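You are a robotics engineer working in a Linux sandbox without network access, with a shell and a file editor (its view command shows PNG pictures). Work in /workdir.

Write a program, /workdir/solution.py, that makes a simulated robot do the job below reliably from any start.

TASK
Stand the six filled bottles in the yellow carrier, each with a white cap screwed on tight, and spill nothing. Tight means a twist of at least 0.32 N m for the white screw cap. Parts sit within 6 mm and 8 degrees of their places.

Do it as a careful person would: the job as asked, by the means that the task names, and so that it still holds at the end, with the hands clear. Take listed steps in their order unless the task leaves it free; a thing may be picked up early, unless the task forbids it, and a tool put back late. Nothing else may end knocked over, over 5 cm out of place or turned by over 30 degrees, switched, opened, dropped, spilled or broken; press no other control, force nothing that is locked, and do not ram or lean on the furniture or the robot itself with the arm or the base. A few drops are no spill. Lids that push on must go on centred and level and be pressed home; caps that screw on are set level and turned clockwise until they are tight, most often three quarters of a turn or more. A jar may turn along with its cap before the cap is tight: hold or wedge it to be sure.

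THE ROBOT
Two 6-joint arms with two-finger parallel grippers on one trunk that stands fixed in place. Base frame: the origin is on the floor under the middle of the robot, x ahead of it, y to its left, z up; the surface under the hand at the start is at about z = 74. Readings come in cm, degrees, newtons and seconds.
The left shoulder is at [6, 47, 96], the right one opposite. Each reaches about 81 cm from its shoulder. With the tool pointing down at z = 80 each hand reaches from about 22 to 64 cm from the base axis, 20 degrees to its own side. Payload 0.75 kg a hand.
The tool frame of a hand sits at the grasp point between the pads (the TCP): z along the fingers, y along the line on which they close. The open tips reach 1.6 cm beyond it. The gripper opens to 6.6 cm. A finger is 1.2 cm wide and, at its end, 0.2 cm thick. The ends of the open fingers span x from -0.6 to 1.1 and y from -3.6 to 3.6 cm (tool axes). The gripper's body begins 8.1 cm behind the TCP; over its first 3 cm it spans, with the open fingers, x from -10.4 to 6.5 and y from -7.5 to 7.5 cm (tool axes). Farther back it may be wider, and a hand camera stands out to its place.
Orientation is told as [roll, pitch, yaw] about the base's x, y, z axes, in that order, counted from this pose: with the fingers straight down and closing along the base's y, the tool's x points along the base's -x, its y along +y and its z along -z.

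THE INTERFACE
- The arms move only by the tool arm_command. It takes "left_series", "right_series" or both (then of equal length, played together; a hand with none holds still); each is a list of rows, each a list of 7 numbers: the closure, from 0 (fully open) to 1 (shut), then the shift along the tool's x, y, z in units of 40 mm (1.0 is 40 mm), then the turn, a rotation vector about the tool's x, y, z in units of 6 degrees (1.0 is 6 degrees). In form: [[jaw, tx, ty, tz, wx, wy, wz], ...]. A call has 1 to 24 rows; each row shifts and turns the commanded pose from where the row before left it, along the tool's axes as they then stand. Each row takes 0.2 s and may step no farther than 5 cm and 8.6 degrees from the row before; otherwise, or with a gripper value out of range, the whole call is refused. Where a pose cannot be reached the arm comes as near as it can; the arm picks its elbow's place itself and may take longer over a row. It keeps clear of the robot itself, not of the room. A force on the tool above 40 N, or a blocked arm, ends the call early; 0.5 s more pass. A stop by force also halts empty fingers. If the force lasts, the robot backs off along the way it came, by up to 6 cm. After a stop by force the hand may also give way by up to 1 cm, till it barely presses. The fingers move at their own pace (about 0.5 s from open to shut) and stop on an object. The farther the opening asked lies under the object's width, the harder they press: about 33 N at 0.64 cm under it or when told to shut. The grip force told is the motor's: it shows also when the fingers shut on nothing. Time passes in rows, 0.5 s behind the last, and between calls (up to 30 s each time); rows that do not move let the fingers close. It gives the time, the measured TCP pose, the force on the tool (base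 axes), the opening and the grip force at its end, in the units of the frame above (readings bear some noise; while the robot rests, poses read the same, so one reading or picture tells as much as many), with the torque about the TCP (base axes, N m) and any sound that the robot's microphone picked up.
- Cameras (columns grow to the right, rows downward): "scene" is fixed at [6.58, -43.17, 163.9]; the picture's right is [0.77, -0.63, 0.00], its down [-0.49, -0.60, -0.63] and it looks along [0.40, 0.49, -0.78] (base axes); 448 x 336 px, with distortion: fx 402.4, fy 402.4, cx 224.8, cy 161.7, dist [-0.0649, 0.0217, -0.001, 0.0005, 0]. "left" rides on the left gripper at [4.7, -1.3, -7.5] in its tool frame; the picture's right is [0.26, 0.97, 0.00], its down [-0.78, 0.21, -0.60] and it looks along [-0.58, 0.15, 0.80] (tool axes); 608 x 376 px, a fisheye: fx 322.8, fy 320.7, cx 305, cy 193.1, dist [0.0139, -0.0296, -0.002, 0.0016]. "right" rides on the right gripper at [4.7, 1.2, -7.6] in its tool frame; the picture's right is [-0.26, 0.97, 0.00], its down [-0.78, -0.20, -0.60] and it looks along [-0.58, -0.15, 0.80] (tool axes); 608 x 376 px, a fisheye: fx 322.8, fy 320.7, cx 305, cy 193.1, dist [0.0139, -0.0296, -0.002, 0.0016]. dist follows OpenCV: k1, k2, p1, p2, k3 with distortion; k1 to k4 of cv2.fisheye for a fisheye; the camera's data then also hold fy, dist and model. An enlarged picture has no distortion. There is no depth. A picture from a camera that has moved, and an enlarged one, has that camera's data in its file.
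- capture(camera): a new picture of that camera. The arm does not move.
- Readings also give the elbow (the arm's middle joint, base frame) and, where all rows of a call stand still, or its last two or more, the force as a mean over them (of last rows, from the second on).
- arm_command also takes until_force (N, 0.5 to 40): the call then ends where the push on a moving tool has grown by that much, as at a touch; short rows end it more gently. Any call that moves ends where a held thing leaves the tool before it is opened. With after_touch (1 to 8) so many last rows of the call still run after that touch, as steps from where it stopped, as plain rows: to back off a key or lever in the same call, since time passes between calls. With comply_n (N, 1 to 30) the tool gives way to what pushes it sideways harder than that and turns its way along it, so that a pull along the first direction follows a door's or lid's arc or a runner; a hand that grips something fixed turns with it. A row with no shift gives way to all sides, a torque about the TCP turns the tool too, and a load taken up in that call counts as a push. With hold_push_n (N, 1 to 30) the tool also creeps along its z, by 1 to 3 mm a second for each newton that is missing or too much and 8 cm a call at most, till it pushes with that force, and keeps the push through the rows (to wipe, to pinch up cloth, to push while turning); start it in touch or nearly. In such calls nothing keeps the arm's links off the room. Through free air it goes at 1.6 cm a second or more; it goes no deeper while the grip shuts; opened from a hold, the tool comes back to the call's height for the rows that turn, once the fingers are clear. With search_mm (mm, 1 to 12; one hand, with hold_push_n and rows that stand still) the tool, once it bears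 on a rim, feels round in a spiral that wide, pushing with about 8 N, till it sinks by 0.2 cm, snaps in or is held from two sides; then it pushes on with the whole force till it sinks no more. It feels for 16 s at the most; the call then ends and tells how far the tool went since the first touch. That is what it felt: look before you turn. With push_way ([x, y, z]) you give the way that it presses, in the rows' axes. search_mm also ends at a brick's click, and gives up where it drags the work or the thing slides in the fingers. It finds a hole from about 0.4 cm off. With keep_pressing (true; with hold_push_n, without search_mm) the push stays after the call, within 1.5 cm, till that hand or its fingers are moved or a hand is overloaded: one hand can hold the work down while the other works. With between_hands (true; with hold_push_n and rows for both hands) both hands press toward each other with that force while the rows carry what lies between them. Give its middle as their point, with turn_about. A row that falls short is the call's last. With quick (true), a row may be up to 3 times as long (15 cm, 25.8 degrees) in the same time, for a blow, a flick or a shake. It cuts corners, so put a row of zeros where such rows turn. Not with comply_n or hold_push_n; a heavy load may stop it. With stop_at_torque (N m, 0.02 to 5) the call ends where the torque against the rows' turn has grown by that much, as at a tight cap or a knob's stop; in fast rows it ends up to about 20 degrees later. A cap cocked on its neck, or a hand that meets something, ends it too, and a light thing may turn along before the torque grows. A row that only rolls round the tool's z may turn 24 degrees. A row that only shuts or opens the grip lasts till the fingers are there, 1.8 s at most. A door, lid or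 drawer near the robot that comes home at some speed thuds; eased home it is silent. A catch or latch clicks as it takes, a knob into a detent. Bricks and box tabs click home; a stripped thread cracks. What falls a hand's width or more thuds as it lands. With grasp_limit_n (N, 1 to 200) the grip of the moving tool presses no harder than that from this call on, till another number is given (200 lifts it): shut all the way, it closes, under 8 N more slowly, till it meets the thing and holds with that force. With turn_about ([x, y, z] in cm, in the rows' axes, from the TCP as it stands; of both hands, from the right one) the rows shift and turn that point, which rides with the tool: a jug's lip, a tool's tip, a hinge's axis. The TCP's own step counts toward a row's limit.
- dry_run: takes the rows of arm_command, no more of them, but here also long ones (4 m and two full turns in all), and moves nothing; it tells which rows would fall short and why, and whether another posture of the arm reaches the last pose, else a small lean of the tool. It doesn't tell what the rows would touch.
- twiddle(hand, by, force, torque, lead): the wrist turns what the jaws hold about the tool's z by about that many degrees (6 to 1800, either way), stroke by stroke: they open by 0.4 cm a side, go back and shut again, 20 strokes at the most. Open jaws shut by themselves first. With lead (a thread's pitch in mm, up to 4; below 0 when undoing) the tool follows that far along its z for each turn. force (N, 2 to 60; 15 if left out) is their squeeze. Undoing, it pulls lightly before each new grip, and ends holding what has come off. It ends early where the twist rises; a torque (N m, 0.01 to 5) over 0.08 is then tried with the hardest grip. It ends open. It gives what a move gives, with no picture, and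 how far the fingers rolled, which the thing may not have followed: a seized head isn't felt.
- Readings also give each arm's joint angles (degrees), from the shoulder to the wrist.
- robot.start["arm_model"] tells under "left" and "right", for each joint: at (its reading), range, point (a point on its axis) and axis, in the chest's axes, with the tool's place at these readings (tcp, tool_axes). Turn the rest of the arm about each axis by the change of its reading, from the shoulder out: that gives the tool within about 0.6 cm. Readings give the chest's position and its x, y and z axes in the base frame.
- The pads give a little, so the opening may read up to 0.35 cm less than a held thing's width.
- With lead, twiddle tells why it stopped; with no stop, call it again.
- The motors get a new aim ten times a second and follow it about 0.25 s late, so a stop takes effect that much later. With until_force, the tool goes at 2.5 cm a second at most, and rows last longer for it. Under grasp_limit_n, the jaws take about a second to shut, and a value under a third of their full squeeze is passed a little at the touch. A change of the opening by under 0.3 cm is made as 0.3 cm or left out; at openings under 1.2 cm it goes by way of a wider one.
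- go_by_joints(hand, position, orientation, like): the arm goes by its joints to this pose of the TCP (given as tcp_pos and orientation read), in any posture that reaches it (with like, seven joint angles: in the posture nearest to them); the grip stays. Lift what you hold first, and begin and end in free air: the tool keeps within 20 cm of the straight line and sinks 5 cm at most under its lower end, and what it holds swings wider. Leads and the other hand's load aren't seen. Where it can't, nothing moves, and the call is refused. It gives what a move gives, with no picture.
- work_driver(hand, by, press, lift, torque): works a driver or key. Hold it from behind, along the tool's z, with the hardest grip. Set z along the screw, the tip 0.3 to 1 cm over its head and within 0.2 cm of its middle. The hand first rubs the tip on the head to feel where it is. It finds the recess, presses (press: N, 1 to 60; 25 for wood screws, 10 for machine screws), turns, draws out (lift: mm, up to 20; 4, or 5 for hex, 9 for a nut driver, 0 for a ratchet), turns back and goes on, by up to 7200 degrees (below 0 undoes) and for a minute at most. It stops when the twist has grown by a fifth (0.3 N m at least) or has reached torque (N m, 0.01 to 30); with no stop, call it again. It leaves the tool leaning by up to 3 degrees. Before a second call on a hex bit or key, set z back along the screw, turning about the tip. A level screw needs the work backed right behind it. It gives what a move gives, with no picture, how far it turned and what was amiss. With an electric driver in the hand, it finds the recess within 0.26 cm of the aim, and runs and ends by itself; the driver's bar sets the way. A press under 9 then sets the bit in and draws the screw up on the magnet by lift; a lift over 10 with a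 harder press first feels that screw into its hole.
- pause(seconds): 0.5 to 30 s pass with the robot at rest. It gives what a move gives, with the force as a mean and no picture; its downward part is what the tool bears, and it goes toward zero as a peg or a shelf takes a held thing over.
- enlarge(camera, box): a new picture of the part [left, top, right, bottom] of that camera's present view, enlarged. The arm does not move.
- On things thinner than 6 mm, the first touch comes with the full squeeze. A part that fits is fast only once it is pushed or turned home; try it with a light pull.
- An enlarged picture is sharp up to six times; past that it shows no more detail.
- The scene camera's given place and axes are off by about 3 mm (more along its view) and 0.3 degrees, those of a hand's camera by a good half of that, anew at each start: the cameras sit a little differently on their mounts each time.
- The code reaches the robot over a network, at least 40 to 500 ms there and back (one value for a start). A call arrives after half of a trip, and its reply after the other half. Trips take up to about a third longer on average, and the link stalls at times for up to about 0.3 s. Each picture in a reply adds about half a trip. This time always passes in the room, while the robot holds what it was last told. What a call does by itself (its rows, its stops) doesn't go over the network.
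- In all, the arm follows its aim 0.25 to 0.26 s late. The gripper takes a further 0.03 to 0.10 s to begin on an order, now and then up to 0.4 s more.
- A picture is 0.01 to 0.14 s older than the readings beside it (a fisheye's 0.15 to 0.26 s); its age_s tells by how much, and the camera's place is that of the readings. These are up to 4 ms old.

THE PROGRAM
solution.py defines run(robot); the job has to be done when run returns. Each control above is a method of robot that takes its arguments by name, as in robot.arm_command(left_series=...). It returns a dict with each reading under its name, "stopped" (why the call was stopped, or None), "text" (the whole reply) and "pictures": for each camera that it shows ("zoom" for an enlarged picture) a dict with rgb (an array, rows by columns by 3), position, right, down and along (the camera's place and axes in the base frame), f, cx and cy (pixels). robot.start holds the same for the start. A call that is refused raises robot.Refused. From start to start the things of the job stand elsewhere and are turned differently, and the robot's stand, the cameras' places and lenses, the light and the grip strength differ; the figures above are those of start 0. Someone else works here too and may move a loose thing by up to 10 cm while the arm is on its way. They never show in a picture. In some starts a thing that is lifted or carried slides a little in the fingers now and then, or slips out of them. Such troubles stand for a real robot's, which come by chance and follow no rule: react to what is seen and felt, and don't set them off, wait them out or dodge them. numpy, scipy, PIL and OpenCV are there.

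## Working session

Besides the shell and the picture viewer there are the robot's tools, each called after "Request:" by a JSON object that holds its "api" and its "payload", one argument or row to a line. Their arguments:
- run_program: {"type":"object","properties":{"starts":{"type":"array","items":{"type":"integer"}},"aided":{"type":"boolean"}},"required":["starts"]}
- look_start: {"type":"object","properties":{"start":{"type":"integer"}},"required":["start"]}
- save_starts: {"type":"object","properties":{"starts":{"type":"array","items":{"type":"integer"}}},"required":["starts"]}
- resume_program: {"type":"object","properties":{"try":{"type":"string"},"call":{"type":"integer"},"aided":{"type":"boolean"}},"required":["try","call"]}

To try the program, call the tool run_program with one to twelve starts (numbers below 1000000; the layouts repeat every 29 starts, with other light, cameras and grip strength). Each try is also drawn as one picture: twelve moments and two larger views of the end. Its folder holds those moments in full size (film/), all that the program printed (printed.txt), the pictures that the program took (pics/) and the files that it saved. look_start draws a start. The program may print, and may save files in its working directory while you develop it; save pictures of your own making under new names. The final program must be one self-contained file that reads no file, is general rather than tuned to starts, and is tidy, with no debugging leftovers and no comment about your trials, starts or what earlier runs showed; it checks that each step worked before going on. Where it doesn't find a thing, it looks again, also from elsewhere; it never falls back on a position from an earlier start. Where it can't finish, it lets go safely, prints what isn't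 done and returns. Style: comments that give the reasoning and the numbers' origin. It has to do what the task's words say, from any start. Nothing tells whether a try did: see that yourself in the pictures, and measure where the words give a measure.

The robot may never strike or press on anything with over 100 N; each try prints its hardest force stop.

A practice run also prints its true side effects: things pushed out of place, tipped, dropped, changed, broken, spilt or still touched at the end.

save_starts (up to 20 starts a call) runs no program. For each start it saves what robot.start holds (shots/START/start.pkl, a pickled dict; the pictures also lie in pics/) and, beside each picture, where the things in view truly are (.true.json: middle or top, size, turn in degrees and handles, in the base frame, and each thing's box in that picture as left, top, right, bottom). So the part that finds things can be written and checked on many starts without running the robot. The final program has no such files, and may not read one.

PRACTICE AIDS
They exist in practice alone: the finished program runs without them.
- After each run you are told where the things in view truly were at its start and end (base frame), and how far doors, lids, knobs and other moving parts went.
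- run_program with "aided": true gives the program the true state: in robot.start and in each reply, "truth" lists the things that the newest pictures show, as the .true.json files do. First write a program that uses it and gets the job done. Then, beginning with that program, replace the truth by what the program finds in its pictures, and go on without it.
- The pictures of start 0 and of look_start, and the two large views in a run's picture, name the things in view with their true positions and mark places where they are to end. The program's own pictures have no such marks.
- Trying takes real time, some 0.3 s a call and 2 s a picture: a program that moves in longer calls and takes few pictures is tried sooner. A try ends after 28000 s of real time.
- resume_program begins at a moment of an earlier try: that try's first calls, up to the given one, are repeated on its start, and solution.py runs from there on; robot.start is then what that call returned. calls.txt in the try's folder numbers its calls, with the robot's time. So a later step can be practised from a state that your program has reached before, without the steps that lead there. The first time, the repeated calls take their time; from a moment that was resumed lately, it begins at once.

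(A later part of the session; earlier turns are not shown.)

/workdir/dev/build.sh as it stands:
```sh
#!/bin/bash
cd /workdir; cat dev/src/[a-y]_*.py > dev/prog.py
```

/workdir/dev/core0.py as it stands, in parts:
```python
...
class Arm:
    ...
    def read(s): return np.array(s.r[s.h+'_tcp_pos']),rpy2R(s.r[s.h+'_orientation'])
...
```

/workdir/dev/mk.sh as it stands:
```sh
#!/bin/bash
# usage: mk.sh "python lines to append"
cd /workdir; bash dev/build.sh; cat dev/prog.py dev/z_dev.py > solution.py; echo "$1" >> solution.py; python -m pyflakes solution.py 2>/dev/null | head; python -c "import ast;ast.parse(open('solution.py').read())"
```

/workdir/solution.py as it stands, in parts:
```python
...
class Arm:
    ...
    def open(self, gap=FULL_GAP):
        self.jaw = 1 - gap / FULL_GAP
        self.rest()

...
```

```bash
cd /workdir; sed -n 1,300p dev/src/f_job.py
```

```text
# ----------------------------------------------------------------------------------- the job

# Places of the right hand's camera and its roll; the left hand's are the mirror image. The first
# set turns every joint widely while the carrier stays in sight, as the calibration needs.
CARRIER_VIEWS = [((22, -5, 114), 0), ((24, 6, 116), 50), ((21, 4, 118), 150), ((26, -24, 118), 140),
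                 ((40, -20, 116), 30), ((30, -31, 116), -100), ((54, -39, 116), -110)]
SIDE_VIEWS = [(30, -44, 126), (22, -18, 126), (32, -12, 121)]
# For a view of one bottle: how far the camera stands back from it and aside, and how high.
NEAR_VIEWS = [(22, 18, 116), (14, 26, 116), (24, 6, 116), (24, 28, 120), (4, 30, 118), (30, 12, 124),
              (16, 38, 122)]
CLOSING_IN = (16, 10, 6, 4, 2.5)    # pixels: the reaches of a fit that may start 1.5 cm off

BOTTLE_SQUEEZE = 19     # holds about 0.5 N m at the waist; the thin wall gives way at about 25 N
CAP_SQUEEZE = 200       # no limit
ON_CAP, ON_NECK = 3.0, 2.5          # the openings that a right grip reads
# The task asks for 0.32 N m. The twist is read to about 0.03, so twice that is added at the least.
ENOUGH_TWIST, AMPLE_TWIST = 0.38, 0.44
ROLL_LIMIT = 165        # of the last joint, either way
LOAD_SAG = 1.1          # how far a hand sinks under a full bottle
CAP_DEPTH = 0.48        # of a held cap's top beyond the TCP, as cap_grip leaves it
MEETING = np.array([40.0, 0, 115])  # where both hands can lie level and still be above everything


class Job:
    def __init__(self, robot):
        self.link = Link(robot)
        self.arms = [Arm(self.link, 'right'), Arm(self.link, 'left')]
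        self.world = None
        self.capped = []        # the capped bottles outside the carrier
        self.upturned = []      # the loose caps that lie open side up
        self.tight = False      # whether the cap last put on was felt to be tight
        self.last_grip = None   # the arm that last went for something, and its grip
        self.alarms = 0         # how often a glance has stopped the work on the present bottle

    def other(self, arm):
        return self.arms[arm is self.arms[0]]

    def is_capped(self, bottle):
        return gap_to(self.capped, bottle) < BOTTLE_RADIUS

    def shapes(self, bottle):
        return [CAPPED_BOTTLE, SCREWED_CAP] if self.is_capped(bottle) else [BOTTLE]

    # ---- getting about

    def travel(self, arm, goal):
        arm.glide(*way_overhead(arm, goal))

    def park(self, arm):
        if np.abs(arm.joints - PARKED).max() > 3:
            self.travel(arm, PARKED)

    def let_go(self, arm, gap):
        """Open and draw the fingers back along the tool."""
        arm.open(gap)
        position, axes = arm.pose()
        arm.line(position - STAND_OFF * axes[:, 2], axes, 0.8)

    def approach(self, arm, position, axes, gap=None):
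        """Stop short of a grip and give the picture from there. It looks before it goes down, too."""
        self.last_grip = arm, (position, axes)
        near = arm.solve(position - STAND_OFF * axes[:, 2], axes)
        if not usable(near):
            raise Trouble(f'the {arm.name} arm does not reach {np.round(position, 1)}')
        above = overhead(arm, near)
        self.travel(arm, above)
        if gap:
            arm.open(gap)
        if near[1] - above[1] > 4:
            self.check(self.look(arm))
        arm.glide(near, step=2.5)
        return self.check(self.look(arm))

    # ---- looking

    def look(self, arm, whole=False):
        self.link.call('pause', seconds=0.5)    # a picture is up to 0.26 s old
        view = View(arm, self.link.call('capture', camera=arm.name)['pictures'][arm.name])
        if not whole:
            view.hide_hands(self.other(arm))
        return view

    def look_from(self, arm, eye, target, roll=0):
        """A list with the view from eye (mirrored for the left hand); empty if the arm cannot go there."""
        joints = arm.aimed_at(np.multiply(eye, [1, arm.sign, 1]), target, arm.sign * roll)
        if not usable(joints):
            return []
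        start, end, _ = way_overhead(arm, joints)
        if room_between(arm, np.vstack([between(start, end, 8), joints]), self.other(arm)) < 4:
            return []
        self.travel(arm, joints)
        return [self.look(arm)]

    def look_over(self, arm, mouth):
        """A list with a view of all of a bottle, if possible with no other bottle in front of it."""
        others = [bottle for bottle in self.world.bottles if length((bottle - mouth)[:2]) > BOTTLE_RADIUS]
        eyes = [(max(mouth[0] - back, 20), min(arm.sign * mouth[1] - aside, 4), height)
                for back, aside, height in NEAR_VIEWS]
        eyes.sort(key=lambda eye: gap_to(others, between(mouth, np.multiply(eye, [1, arm.sign, 1]), 12)[:8]).min() < 5)
        for eye, roll in product(eyes, (0, 60, 120)):
            views = self.look_from(arm, eye, mouth - 12 * Z, roll)
            if views:
                return views
        return []

    def check(self, view):
        """Stop if the carrier or a bottle that this picture should show is not there.

        It may only be hidden, so after two such stops the survey that followed them is believed.
        """
        blue, seen = blueness([view], np.reshape(self.world.loose, (-1, 3)))
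        if self.alarms < 2 and (((seen > 0.4) & (blue < 0.4)).any() or carrier_is_gone(view, self.world.carrier)):
            self.alarms += 1
            raise Trouble('a bottle or the carrier is not where it was')
        return view

    def locate(self, arm, bottle):
        """Where a bottle stands now, by a view of all of it."""
        for view in self.look_over(arm, bottle):
            pose, support = fit([self.check(view)], self.shapes(bottle), upright(bottle),
                                [1, 1, 0, 0, 0, 0], CLOSING_IN)
            if support[0] > 0.3:
                return pose
        raise Trouble('the bottle is not where it was')

    def sweep(self, arm, carrier):
        """Views of the arm's side of the table and of the strip in front of the carrier."""
        side = carrier[0] - 4, np.clip(carrier[1] - 23 * arm.sign, -32, 32), 82
        views = [view for eye in SIDE_VIEWS for view in self.look_from(arm, eye, side)]
        return views + self.look_from(arm, (22, -5, 120), (carrier[0] - 12, carrier[1], 76))

    def circle(self, arm, carrier):
        """Views of the carrier from all round."""
        return [view for eye, roll in CARRIER_VIEWS
                for view in self.look_from(arm, eye, carrier[:3] + 5 * Z, roll)]

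    def calibrate(self):
        """Calibrate both arms and take stock."""
        for arm in self.arms:
            self.park(arm)
        views, carrier = [], upright([48, 0, BOARD_TOP])     # mid-reach: only where to look first
        for arm in self.arms:
            arm.calibration[:] = 0
            for eye, roll in CARRIER_VIEWS:
                views += self.look_from(arm, eye, carrier[:3] + 5 * Z, roll)
                spotted = spot_carrier(views)
                carrier = carrier if spotted is None else spotted
            views += self.sweep(arm, carrier)
            self.park(arm)
        carrier, board, support = calibrate(self.arms, views, carrier)
        if np.median(support) < 0.4:
            raise Trouble('the carrier is not found')
        self.world = World(carrier, board)
        if not self.take_stock(views):
            self.survey()

    def survey(self):
        """Find everything anew; from more sides as long as something is missing."""
        views = []
        for arm in self.arms:
            self.park(arm)
            if not arm.holding:
                arm.open()
        for tour in (self.sweep, self.circle):
            for arm in self.arms:
                views += tour(arm, self.world.carrier)
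                self.park(arm)
            if self.take_stock(views):
                return

    def take_stock(self, views):
        """Renew the world from these views, and tell whether all twelve things are accounted for."""
        old = self.world
        carrier = find_carrier(views, old.carrier)[0]
        board = find_board(views, old.board, carrier, old.carrier)
        loose, caps = find_things(views, carrier, board, old.loose, old.caps)
        world = self.world = World(carrier, board, loose, caps)
        world.filled = {number for number, cell in enumerate(world.cells()) if has_cap(views, cell)}
        if len(world.bottles) < 6:      # a cell that was filled counts even if its cap is seen poorly
            world.filled |= old.filled
        self.capped = [bottle for bottle in loose if has_cap(views, bottle)]
        self.upturned = [cap for cap in caps if is_upturned(views, cap)]
        elsewhere = len(self.capped) + len(world.filled) + sum(arm.holding for arm in self.arms)
        return len(world.bottles) == len(caps) + elsewhere == 6

    # ---- loose caps

    def sight_cap(self, view, top):
        top, support = fit_cap([view], top, self.world.board, CLOSING_IN)
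        if support[0] < 0.45:
            raise Trouble('the cap is not where it should be')
        return top

    def pinch_cap(self, arm, position, axes):
        arm.line(position - 1.5 * axes[:, 2], axes)
        arm.line(position, axes, 0.8)
        arm.settle(position, axes, 0.12, 0.15)
        arm.shut(CAP_SQUEEZE)
        if abs(arm.gap - ON_CAP) > 0.3:
            self.let_go(arm, CAP_GAP)
            raise Trouble('the cap is not in the fingers')

    def take_cap(self, grip):
        arm, axes = grip.arm, grip.axes
        view = self.approach(arm, cap_grip(grip.thing, axes), axes, CAP_GAP)
        position = cap_grip(self.sight_cap(view, grip.thing), axes)
        self.pinch_cap(arm, position, axes)
        self.world = self.world.moved(grip.thing)
        arm.line(position + Z, axes, 0.5)
        arm.line(position + Z - STAND_OFF * axes[:, 2], axes, 1.0)

    def put_cap(self, grip):
        arm, axes = grip.arm, grip.axes
        position = cap_grip(grip.thing, axes)
        self.approach(arm, position, axes)
        arm.line(position + Z, axes)
        arm.line(position, axes, 0.5)
        self.let_go(arm, CAP_GAP)
        self.world.caps.append(self.sight_cap(self.look(arm), grip.thing))
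        self.park(arm)

    def turn_over(self, grip):
        """Take up an upturned cap and pass it to the other hand, which takes it from its closed side."""
        giver, taker = grip.arm, self.other(grip.arm)
        face = (grip.thing - CAP_HEIGHT * Z - cap_grip(grip.thing, grip.axes)) @ grip.axes     # in the tool frame
        self.take_cap(grip)
        # The tools face each other. The giver's fingers close level, the taker's up and down.
        offer = tool_axes(90 * giver.sign, 0) @ turn(2, 180) @ turn(1, grip.dip - 90)
        axes = tool_axes(90 * taker.sign, 0) @ turn(2, 90 * taker.sign)
        self.travel(giver, giver.solve(MEETING - offer @ face, offer))
        giver.settle(MEETING - offer @ face, offer)
        self.travel(taker, taker.solve(MEETING - 3 * STAND_OFF * axes[:, 2], axes))
        taker.open(CAP_GAP)
        taker.line(MEETING - STAND_OFF * axes[:, 2], axes)
        # Facing sideways the cap is lit dimly: it is brighter than the hand but darker than the wall.
        pose, support = fit([self.look(taker, whole=True)], [CAP, SHADED_CAP], np.r_[MEETING, 90 * taker.sign * X],
                            [0.4, 0.3, 0.4, 0, 0, 0], CLOSING_IN)
        if support[0] < 0.15:
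            raise Trouble('the cap is not where it should be')
        self.pinch_cap(taker, pose[:3] - CAP_DEPTH * axes[:, 2], axes)
        self.let_go(giver, CAP_GAP)
        self.park(giver)
        self.put_cap(plan_cap_return(self.world, taker))

    # ---- carrying

    def sight(self, arm, bottle, axes):
        """Stop short of a bottle's top and find its mouth as this hand's own errors place it."""
        pose = upright(bottle)
        for confirmed in (False, True):
            view = self.approach(arm, top_grip(pose[:3], axes), axes, NECK_GAP)
            seen, support = fit([view], self.shapes(bottle), pose, [0.25, 0.25, 0.2, 0, 0, 0], CLOSING_IN)
            if confirmed or (support[0] > 0.4 and length(seen - pose) < 0.8):
                return seen[:3]
            pose = self.locate(arm, bottle)     # the close view shows too little to settle a doubt

    def carry(self, plan):
        """Take a bottle by its neck or its cap and stand it at the plan's goal."""
        arm, capped = plan.arm, self.is_capped(plan.bottle)
        axes = arm.chain(plan.path[0])[1]
        position = top_grip(self.sight(arm, plan.bottle, axes), axes)
        try:
            arm.line(position, axes, 1.2)
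            arm.settle(position, axes)
            arm.shut(CAP_SQUEEZE if capped else BOTTLE_SQUEEZE)
            if abs(arm.gap - (ON_CAP if capped else ON_NECK)) > 0.3:
                raise Trouble('the bottle is not in the fingers')
            self.world = self.world.moved(plan.bottle)
            try:
                goal = self.deliver(plan)
            except Trouble:
                self.retreat(plan)
                raise
        finally:
            self.let_go(arm, NECK_GAP)
        self.capped = [goal] if capped and self.world.cell_at(goal) is None else []
        self.park(arm)

    def retreat(self, plan):
        """Stand down a bottle that is still in the hand wherever that can be done."""
        arm, tried = plan.arm, []
        while arm.holding and len(tried) < 4:
            way = plan_retreat(self.world, plan, tried)
            if not way:
                break
            tried.append(way.goal)
            try:
                return self.deliver(way)
            except Trouble as trouble:
                print('Trying elsewhere:', trouble)
        if arm.holding:     # rather down on whatever is below than dropped
            position, axes = arm.pose()
            arm.line(over(position, -0.5), axes, 0.5)

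    def deliver(self, plan):
        """Lift the held bottle, take it along the plan's way and stand it down; give its place."""
        arm, cell = plan.arm, self.world.cell_at(plan.goal)
        lifted, axes = arm.chain(plan.path[0])[:2]
        arm.line(lifted + LOAD_SAG * Z, axes, 0.8)
        arm.settle(lifted, axes, 0.3, 0.4)
```

```bash
cd /workdir; sed -n 301,600p dev/src/f_job.py; cat dev/z_dev.py
```

```text
        arm.follow(plan.path)
        for _ in range(3):
            try:
                down = self.aim(plan, cell)
            finally:
                self.park(self.other(arm))
            if self.lower(arm, *down):
                if cell is None:
                    self.world.loose.append(plan.goal)
                else:
                    self.world.filled.add(cell)
                return plan.goal
        raise Trouble('something is under the bottle')

    def aim(self, plan, cell):
        """Hold the bottle upright over its goal, as the other hand sees it: it may have slid in the
        fingers. Give the tool's pose for standing it down."""
        arm, goal = plan.arm, plan.goal
        position, axes = arm.pose()
        mouth = -top_grip(np.zeros(3), axes) @ axes     # in the tool frame
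        for _ in range(4):
            position, axes = arm.pose()
            pose = upright(position + axes @ mouth)
            for view in self.look_over(self.other(arm), goal + plan.lift * Z / 2):
                pose = find_hanging(view, pose)
                if cell is not None:
                    self.follow_carrier(view)
                    goal = self.world.cells()[cell]
            if not arm.holding:
                raise Trouble('the bottle has slipped out')
            mouth = (pose[:3] - position) @ axes
            axes = swing_for(self.world, arm, rotation(-pose[3:]) @ axes, mouth, goal, plan.lift)
            arm.settle(over(goal, plan.lift) - axes @ mouth, axes, 0.3, 0.5, mouth - BOTTLE_HEIGHT * axes[2])
            if length((placed(pose, -BOTTLE_HEIGHT * Z) - goal)[:2]) < 1.0 and length(pose[3:]) < 2.5:
                break
        return goal - axes @ mouth, axes

    def follow_carrier(self, view):
        carrier, support = find_carrier([view], self.world.carrier)
        if support < 0.2:
            raise Trouble('the carrier is not seen')
        shift, self.world.carrier = length((carrier - self.world.carrier)[:2]), carrier
        if shift > 2.5:
            raise Trouble('the carrier is not where it was')

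    def lower(self, arm, position, axes):
        """Lower the bottle in stages till the ground bears it. If it meets something sooner, such
        as the carrier's rim, lift it again. Tell whether it is down."""
        def above():
            return arm.pose()[0][2] - position[2]

        start = above()
        while above() > 5.5:
            height = above() - 3.5
            arm.line(position + height * Z, axes, 0.6)
            if above() > height + 1.3:
                break
        else:
            arm.line(position + 0.8 * Z, axes, 0.8)
            arm.settle(position + 0.8 * Z, axes, 0.25, 0.8)
            arm.line(position - LOAD_SAG * Z, axes, 0.4)
            if not arm.holding:
                raise Trouble('the bottle has slipped out')
            if above() < 0.9:       # a cap under its foot would keep it 1.35 cm up
                return True
        arm.line(position + (start + LOAD_SAG) * Z, axes, 0.8)
        return False

    # ---- capping

    def hold(self, grip):
        """Take the bottle by its waist without shifting it, and give the place of its mouth."""
        arm, axes = grip.arm, grip.axes
        pose = self.locate(arm, grip.thing)
        view = self.approach(arm, waist_grip(pose[:3], axes), axes, FULL_GAP)
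        pose, support = fit([view], self.shapes(grip.thing)[:1], pose, [0.15, 0.15, 0.1, 0, 0, 0], CLOSING_IN)
        if support[0] < 0.15:
            raise Trouble('the bottle is not where it was')
        position = waist_grip(pose[:3], axes)
        arm.settle(position - STAND_OFF * axes[:, 2], axes, 0.25, 0.4)
        arm.line(position, axes, 1.0)
        arm.settle(position, axes, 0.15, 0.3)
        arm.shut(BOTTLE_SQUEEZE)
        if not 4.3 < arm.gap < 5.6:
            raise Trouble('the bottle is not in the fingers')
        return np.r_[pose[:2], grip.thing[2]]

    def set_cap(self, arm, mouth, axes):
        """Press the held cap onto the neck. Tell whether it went on."""
        # The cap clears the neck by about 0.1 cm. Feeling round shakes the bottle, so it comes last.
        for feeling in ({}, {}, {'search_mm': 3}, {'search_mm': 4}):
            # From here the camera sees the mouth just past the held cap.
            beside = mouth - axes @ [2.0, 0, 6.0]
            self.travel(arm, arm.solve(beside, axes))
            arm.settle(beside, axes, 0.25, 0.4)
            if not arm.holding:
                raise Trouble('the cap has slipped out')
            view = self.look(arm, whole=True)
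            position, now = arm.pose()
            bore, support = fit([view], [BORE], upright(mouth), [0.5, 0.5, 0, 0, 0, 0], CLOSING_IN)
            expected = upright(position + CAP_DEPTH * now[:, 2])
            cap, cap_support = fit([view], [WHOLE_CAP], expected, [0.15, 0.15, 0.05, 0, 0, 0], (12, 8, 5, 3, 2.5))
            if min(support[0], cap_support[0]) < 0.25 or length(cap - expected) > 0.45:
                return False
            mouth, top = bore[:3], (cap[:3] - position) @ now
            level = mouth + CAP_HEIGHT * Z - axes @ top         # the TCP with the cap's rim at the mouth
            arm.line(level + 1.5 * Z, axes, 1.0)
            arm.line(level + 0.6 * Z, axes, 0.5)
            arm.settle(level + 0.6 * Z, axes, 0.09, 0.25, top)
            arm.line(level - 0.2 * Z, axes, 0.3)
            arm.rest(8, hold_push_n=5, **feeling)
            if level[2] - arm.pose()[0][2] > 0.4:               # it sinks 0.75 cm before it meets the thread
                return True
            arm.line(level + 3 * Z, axes, 1.0)
        return False

    def regrip_cap(self, arm, mouth, axes):
        """Take hold of a cap that already sits on the neck."""
        top = mouth + (CAP_RISE + 0.1) * Z
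        view = self.approach(arm, top, axes, CAP_GAP)
        pose, support = fit([view], [SCREWED_CAP], upright(mouth), [0.2, 0.2, 0.1, 0, 0, 0], CLOSING_IN)
        self.pinch_cap(arm, np.r_[pose[:2] if support[0] > 0.4 else mouth[:2], top[2] + 0.4], axes)

    def roll(self, arm, degrees, step, **options):
        """Roll the tool clockwise (seen from above); give how far it went and whether it was stopped."""
        before, rows = arm.joints[5], int(abs(degrees) / step) + 1
        stopped = arm.send(np.tile([0, 0, 0, 0, 0, degrees / rows / 6], (rows, 1)), **options)
        return arm.sign * (arm.joints[5] - before), stopped

    def stroke_left(self, arm, least):
        """How far the wrist can still roll on; if that is under least, it takes a new hold first."""
        if ROLL_LIMIT - arm.sign * arm.joints[5] < least:
            position = arm.pose()[0]
            arm.open(CAP_GAP)
            self.roll(arm, -240, 22)
            arm.settle(position, tool_axes(bearing(-arm.pose()[1][:, 0])), 0.12, 0.15)
            arm.shut(CAP_SQUEEZE)
            if abs(arm.gap - ON_CAP) > 0.3:
                raise Trouble('the cap is not in the fingers')
        return ROLL_LIMIT - arm.sign * arm.joints[5]

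    def tighten(self, arm):
        """Turn on in steps of 3 degrees, and give the greatest twist felt.

        Friction makes the turning hand read too much and the holding one too little: the mean is used.
        """
        self.stroke_left(arm, 50)
        twists = [0]
        while len(twists) <= 16 and max(twists) < AMPLE_TWIST:
            arm.send([[0, 0, 0, 0, 0, 0.5], [0] * 6, [0] * 6])
            twists.append((arm.reading('torque')[2] - self.other(arm).reading('torque')[2]) / 2)
        return max(twists)

    def screw(self, arm, turned):
        """Turn the cap in strokes till it seats, and tighten it. Tell whether it took the thread.

        The thread is about 350 degrees long, of which turned are done. A cap that binds much sooner is cocked.
        """
        while turned < 900:
            # A stop takes effect 0.25 s late, so the turn slows where the seat may come.
            stroke, step = (240 - turned, 12) if turned < 220 else (140, 6)
            went, stopped = self.roll(arm, min(stroke, self.stroke_left(arm, 50)), step,
                                      hold_push_n=5, stop_at_torque=0.15)
            turned += went
            if stopped:
                twist = self.tighten(arm)
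                if twist > 0.2 and turned < 200:
                    return False
                if twist > ENOUGH_TWIST:
                    return True
                if twist > 0.2:
                    raise Trouble('the cap slips before it is tight')
                turned += 48
        return False

    def unscrew(self, arm):
        self.link.call('twiddle', hand=arm.name, by=-540, force=30, lead=-3)
        arm.shut(CAP_SQUEEZE)
        position, axes = arm.pose()
        arm.line(position + 3 * Z, axes, 0.5)

    def fasten(self, arm, mouth, fresh):
        """Screw on the cap in the fingers or, if not fresh, the one on the neck. Tell whether it is tight."""
        # Rolled this far back, the wrist has over 300 degrees left for the first stroke.
        axes = tool_axes(bearing(mouth - arm.shoulder) + 150)
        if not fresh:
            self.regrip_cap(arm, mouth, axes)
        elif not self.set_cap(arm, mouth, axes):
            return False
        try:
            tight = self.screw(arm, 0 if fresh else 220)
        except Trouble:
            self.let_go(arm, CAP_GAP)
            raise
        if tight:
            self.let_go(arm, CAP_GAP)
        else:
            self.unscrew(arm)
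        return tight

    def cap_bottle(self, plan):
        capper, holder, bottle = plan.capper, plan.hold.arm, plan.hold.thing
        if plan.pick:
            self.take_cap(plan.pick)
            self.travel(capper, np.r_[WAITING, -150 * capper.sign])
        self.tight = False
        try:
            mouth = self.hold(plan.hold)
            self.tight = self.fasten(capper, mouth, fresh=bool(plan.pick))
        finally:
            self.park(capper)
            if holder.jaw:
                self.let_go(holder, FULL_GAP)
            self.park(holder)
        if not self.tight:
            self.put_cap(plan_cap_return(self.world, capper))
            raise Trouble('the cap does not go on straight')
        self.world, self.capped = self.world.moved(bottle, mouth), [mouth]

    # ---- the whole

    def stow(self):
        """Stand the tightly capped bottle in the carrier, if there is a way from where it stands."""
        bottle = min(self.world.loose, key=lambda mouth: gap_to(self.capped[:1], mouth))
        for margin in MARGINS:
            plan = plan_stowing(self.world, self.arms, bottle, margin)
            if plan:
                self.carry(plan)
                self.tight = False
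                return True
        return False

    def step(self):
        """Do the next thing that the table calls for."""
        for arm in self.arms:
            if arm.holding:
                return self.put_cap(plan_cap_return(self.world, arm))
        if self.capped and self.tight and self.stow():
            return
        while self.upturned:
            for pick in plan_picks(self.world, self.arms, self.upturned.pop(), MARGINS[1]):
                return self.turn_over(pick)
        capped = bool(self.capped)
        bottles = [bottle for bottle in self.world.loose if self.is_capped(bottle) == capped]
        for margin in MARGINS:
            for carry, capping in plan_rounds(self.world, self.arms, bottles, capped, margin):
                if carry:
                    self.carry(carry)
                if not (capped and self.tight):
                    self.cap_bottle(capping)
                self.stow()
                return
            grips = plan_cap_move(self.world, self.arms, bottles, capped, margin)
            if grips:
                self.take_cap(grips[0])
                return self.put_cap(grips[1])
        for arm in self.arms:
            arm.failed.clear()
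        raise Trouble('no way to go on is found')

    def work(self):
        """Work till the carrier is seen to be full, or till ten steps in a row have stowed nothing."""
        in_doubt, stowed, found, idle = True, 0, 0, 0
        while idle < 10:
            idle, self.last_grip = idle + 1, None
            try:
                if not self.world:
                    self.calibrate()
                elif in_doubt or len(self.world.filled) == 6:
                    self.survey()
                    if len(self.world.bottles) < found:
                        self.survey()
                    # A bottle that has fallen over would be in the way unseen.
                    if len(self.world.filled) == 6 or len(self.world.bottles) < found:
                        return
                in_doubt, found = False, min(len(self.world.bottles), 6)
                self.step()
                if len(self.world.filled) > stowed:
                    stowed, idle, self.alarms = len(self.world.filled), 0, 0
            except Trouble as trouble:
                print('Looking again:', trouble)
                in_doubt = True
                if self.last_grip:
                    arm, grip = self.last_grip
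                    arm.failed.append(grip)


def run(robot):
    job = Job(robot)
    job.work()
    left = 6 - len(job.world.filled) if job.world else 6
    print(f'Not done: {left} of the bottles are not capped and in the carrier.' if left else 'Done.')


# ======================= development tail (not part of the program)
import pickle, time, sys, traceback, zlib
np.set_printoptions(precision=2, suppress=True, linewidth=220)
DEV = dict(job=None, n=0, pics=[], t0=time.time(), rounds=99, truth=True, count=0, keep=None, last=None)
_LOG = open('log.txt', 'w')
def log(*a):
    j = DEV['job']
    print(f"{j.link.readings.get('clock', 0):6.1f} #{DEV['n']:<4d}" if j else '', *a, file=_LOG, flush=True)
def where(depth=2):
    names = [f.name for f in traceback.extract_stack()[:-depth] if f.name not in ('_run_code', '_run_module_as_main', '_run_module_code', 'run_path', 'w', '<module>', '<listcomp>', 'run', 'work', 'step', '_call')]
    return '.'.join(names[-3:])
_call0 = Link.call
def _call(self, control, **k):
    t = time.time(); r = _call0(self, control, **k); DEV['n'] += 1
    DEV['slow'] = DEV.get('slow', 0) + (time.time() - t > 70)
    if DEV['slow'] > 25 and not any(a.holding for a in DEV['job'].arms): log('TOO SLOW'); raise Enough
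    if 'truth' in r and control == 'capture': DEV['last'] = r['truth'] if isinstance(r['truth'], list) else r['truth']['things']
    if control == 'arm_command':
        a = [a for a in DEV['job'].arms if a.name + '_series' in k][0]; p, R = a.pose()
        extra = [l for l in r['text'].split('\n') if not l.startswith(('stops so', 'left_', 'right_', 'chest', 'clock', 'left j', 'right j'))]
        o = {x: v for x, v in k.items() if 'series' not in x}
        log(' ', where(), a.name[0], len(k[a.name + '_series']), o or '', 'p', p, 'z', R[:, 2].round(3), 'q', a.joints.round(1), 'F', a.reading('force'), 'Tz', a.reading('torque')[2], DEV['job'].other(a).reading('torque')[2], 'gap', a.gap, a.reading('grasp_force'), extra or '', f'{time.time()-t:.0f}s')
    return r
Link.call = _call
def gauge(p):
    c, t = DEV['gauge']
    return np.r_[c[:2] + turn(2, c[5])[:2, :2] @ (np.array(p[:2]) - t[:2]), p[2]]
def truths(name, near, n=1):
    T = [t for t in DEV['last'] or [] if t['name'] == name]
    if not T or 'gauge' not in DEV: return 'none'
    t = min(T, key=lambda t: length(gauge(t['centre']) - near))
    return f"{name[-6:]} {gauge(t['centre'])} top {t['foot_top_z'][1]} tilt {t['tilt']} yaw {t['yaw']}"
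def peek(tag, near):
    j = DEV['job']
    if 'truth' not in j.link.robot.start or not DEV['truth']: return
    j.link.call('capture', camera='scene')
    log('TRUTH', tag, truths('filled bottle', near - 11.7 * Z), '|', truths('white screw cap', near))
_look0 = Job.look
def _look(self, arm, whole=False):
    v = _look0(self, arm, whole); tag = where(); v.index = len(DEV['pics'])
    pic = {k: x for k, x in v.picture.items() if k != 'rgb'}
    DEV['pics'].append(dict(tag=tag, whole=whole, holding=arm.holding, n=DEV['n'], arm=arm.name, pic=pic, readings={k: x for k, x in self.link.readings.items() if k not in ('pictures', 'truth', 'text')}, truth=DEV['last'], world=self.world and pickle.loads(pickle.dumps(vars(self.world))), fits=[]))
    log('LOOK', v.index, tag, arm.name)
    return v
Job.look = _look
_fit0 = fit
def fit(views, shapes, expected, spread, *a, **k):
    pose, sup = _fit0(views, shapes, expected, spread, *a, **k)
    if len(views) == 1 and not DEV.get('quiet'):
        if 'carrier_is_gone' in where(): return log('GONE?', sup) or (pose, sup)
        name = [n for n, x in globals().items() if x is shapes[0]][0]
        DEV['pics'][views[0].index]['fits'].append((name, np.array(expected), pose, sup))
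        log('FIT', where(), name, pose, 'moved', (pose - expected), 'sup', sup, '' if name == 'CARRIER' else truths('white screw cap', pose[:3]) if name.endswith('CAP') else truths('filled bottle', pose[:3] - 11.7 * Z))
    return pose, sup
_best0 = best_fit
def best_fit(views, shapes, guesses, *a, **k):
    DEV['quiet'] = True; pose, sup = _best0(views, shapes, guesses, *a, **k); DEV['quiet'] = False
    name = [n for n, x in globals().items() if x is shapes[0]][0]
    if len(views) == 1: DEV['pics'][views[0].index]['fits'].append((name, np.array(guesses[0]), pose, sup))
    log('FIT', where(), name, pose, 'moved', (pose - guesses[0]), 'sup', sup.mean().round(2), truths('filled bottle', pose[:3] - 11.7 * Z) if 'BOTTLE' in name else '')
    return pose, sup
_check0 = Job.check
def _check(self, view):
    b, s = blueness([view], np.reshape(self.world.loose, (-1, 3))); log('CHECK', b[s > .2], s[s > .2])
    return _check0(self, view)
Job.check = _check
def dump():
    j = DEV['job']
    pickle.dump(dict(pics=DEV['pics'], cal={a.name: a.calibration for a in j.arms}, eye={a.name: (a.eye, a.eye_axes, a.shoulder) for a in j.arms}, gauge=DEV.get('gauge')), open('log.pkl', 'wb'))
_stock0 = Job.take_stock
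def _stock(self, views):
    ok = _stock0(self, views); carrier = self.world.carrier
    if 'gauge' not in DEV:
        T = [t for p in DEV['pics'] for t in p['truth'] or [] if t['name'] == 'bottle carrier']
        if T: DEV['gauge'] = carrier.copy(), np.array(T[0]['centre'])
        for a in self.arms: log('CAL', a.name, a.calibration.round(3).tolist())
    log('STOCK', ok, carrier, 'bottles', np.round(self.world.loose, 1).tolist(), 'capped', len(self.capped), 'filled', sorted(map(int, self.world.filled)), 'caps', np.round(self.world.caps, 1).tolist()); dump()
    return ok
Job.take_stock = _stock
class Enough(Exception): pass
def wrap(name, after=None):
    f = getattr(Job, name)
    def w(self, *a, **kw):
        log('>>', name, *[np.round(getattr(x, k), 1) for x in a for k in ('thing', 'bottle', 'goal') if hasattr(x, k)])
        try: r = f(self, *a, **kw)
        except Trouble as t:
            log('TROUBLE', name, t); raise
        if after: after(self, a, r)
        return r
    setattr(Job, name, w)
wrap('turn_over'); wrap('take_cap'); wrap('put_cap'); wrap('stow'); wrap('survey'); wrap('cap_bottle')
wrap('carry', lambda j, a, r: peek('carried', a[0].goal))
wrap('hold', lambda j, a, r: peek('held', r))
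wrap('set_cap', lambda j, a, r: peek(f'set {r}', a[1]))
wrap('screw', lambda j, a, r: peek(f'screwed {r}', a[0].pose()[0]))
wrap('tighten', lambda j, a, r: log('TWIST', round(r, 2)))
wrap('aim'); wrap('lower', lambda j, a, r: log('LOWER', r, round(a[0].pose()[0][2] - a[1][2], 2)))
def _after_step(j, a, r):
    DEV['count'] += 1
    if DEV['count'] >= DEV['rounds']: raise Enough
wrap('step', _after_step)
_init0 = Job.__init__
def _init(self, robot):
    _init0(self, robot); DEV['job'] = self
Job.__init__ = _init
_run0 = run
def run(robot):
    try: _run0(robot)
    except Enough: pass
    except Exception: log(traceback.format_exc()); print(traceback.format_exc()[-600:])
    finally:
        dump(); print('filled', len(DEV['job'].world.filled), 'real', round(time.time() - DEV['t0']))
_step1 = Job.step
def _step2(self):
    _step1(self)
    if DEV.get('survey') and DEV['survey'](self): self.survey()
Job.step = _step2
```

```bash
cd /workdir; bash dev/build.sh; bash dev/mk.sh ""; python -c "import ast;ast.parse(open('solution.py').read())"; tail -5 solution.py; cat dev/stats.py | head -50
```

```text
def _step2(self):
    _step1(self)
    if DEV.get('survey') and DEV['survey'](self): self.survey()
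Job.step = _step2

import sys,re,glob,numpy as np
np.set_printoptions(precision=2,suppress=True,linewidth=200)
num=lambda s:np.array([float(x) for x in s.split()])
S={k:[] for k in 'search twist lower tilt far aims retry force settle'.split()}
for f in sorted(glob.glob(f'runs/{sys.argv[1]}_start*/log.txt')):
    s=f.split('start')[1].split('/')[0]; L=open(f).read().split('\n'); run=0
    for i,l in enumerate(L):
        n=re.search(r'#(\d+)',l); tag=f'{s}#{n and n[1]}'
        if 'search_mm' in l: S['search'].append(tag+re.search(r'touch: (\[.*?\])|$',l)[0][6:])
        if 'TWIST' in l: S['twist'].append(float(l.split()[-1]))
        if 'LOWER' in l: S['lower'].append(float(l.split()[-1]))
        if 'find_hanging' in l:
            p=num(re.search(r'CAPPED_BOTTLE \[(.*?)\]',l)[1]); t=np.hypot(*p[3:5])
            if t>2.5: S['tilt'].append(f'{tag}:{t:.0f}')
        m=re.search(r' F \[(.*?)\]',l)
        if m and np.linalg.norm(num(m[1]))>17: S['force'].append(f'{tag}:{np.linalg.norm(num(m[1])):.0f}')
        if '>> lower' in l:
            q=lambda l:(num(re.search(r' p \[(.*?)\]',l)[1]),num(re.search(r' q \[(.*?)\]',l)[1]))
            a=re.search(r'send (\w) ',L[i+1])
            prev=[x for x in L[i-14:i] if a and f'send {a[1]} ' in x]
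            if prev:
                (p0,q0),(p1,q1)=q(prev[-1]),q(L[i+1])
                if q0[1]>24: S['far'].append(f'{tag} q{q0[1]:.0f},{q0[2]:.0f} dz{p1[2]-p0[2]:.1f}')
for k,v in S.items():
    if v and isinstance(v[0],float): print(k,len(v),np.percentile(v,[0,5,50,95,100]))
    elif v: print(k,len(v),'; '.join(v))
```

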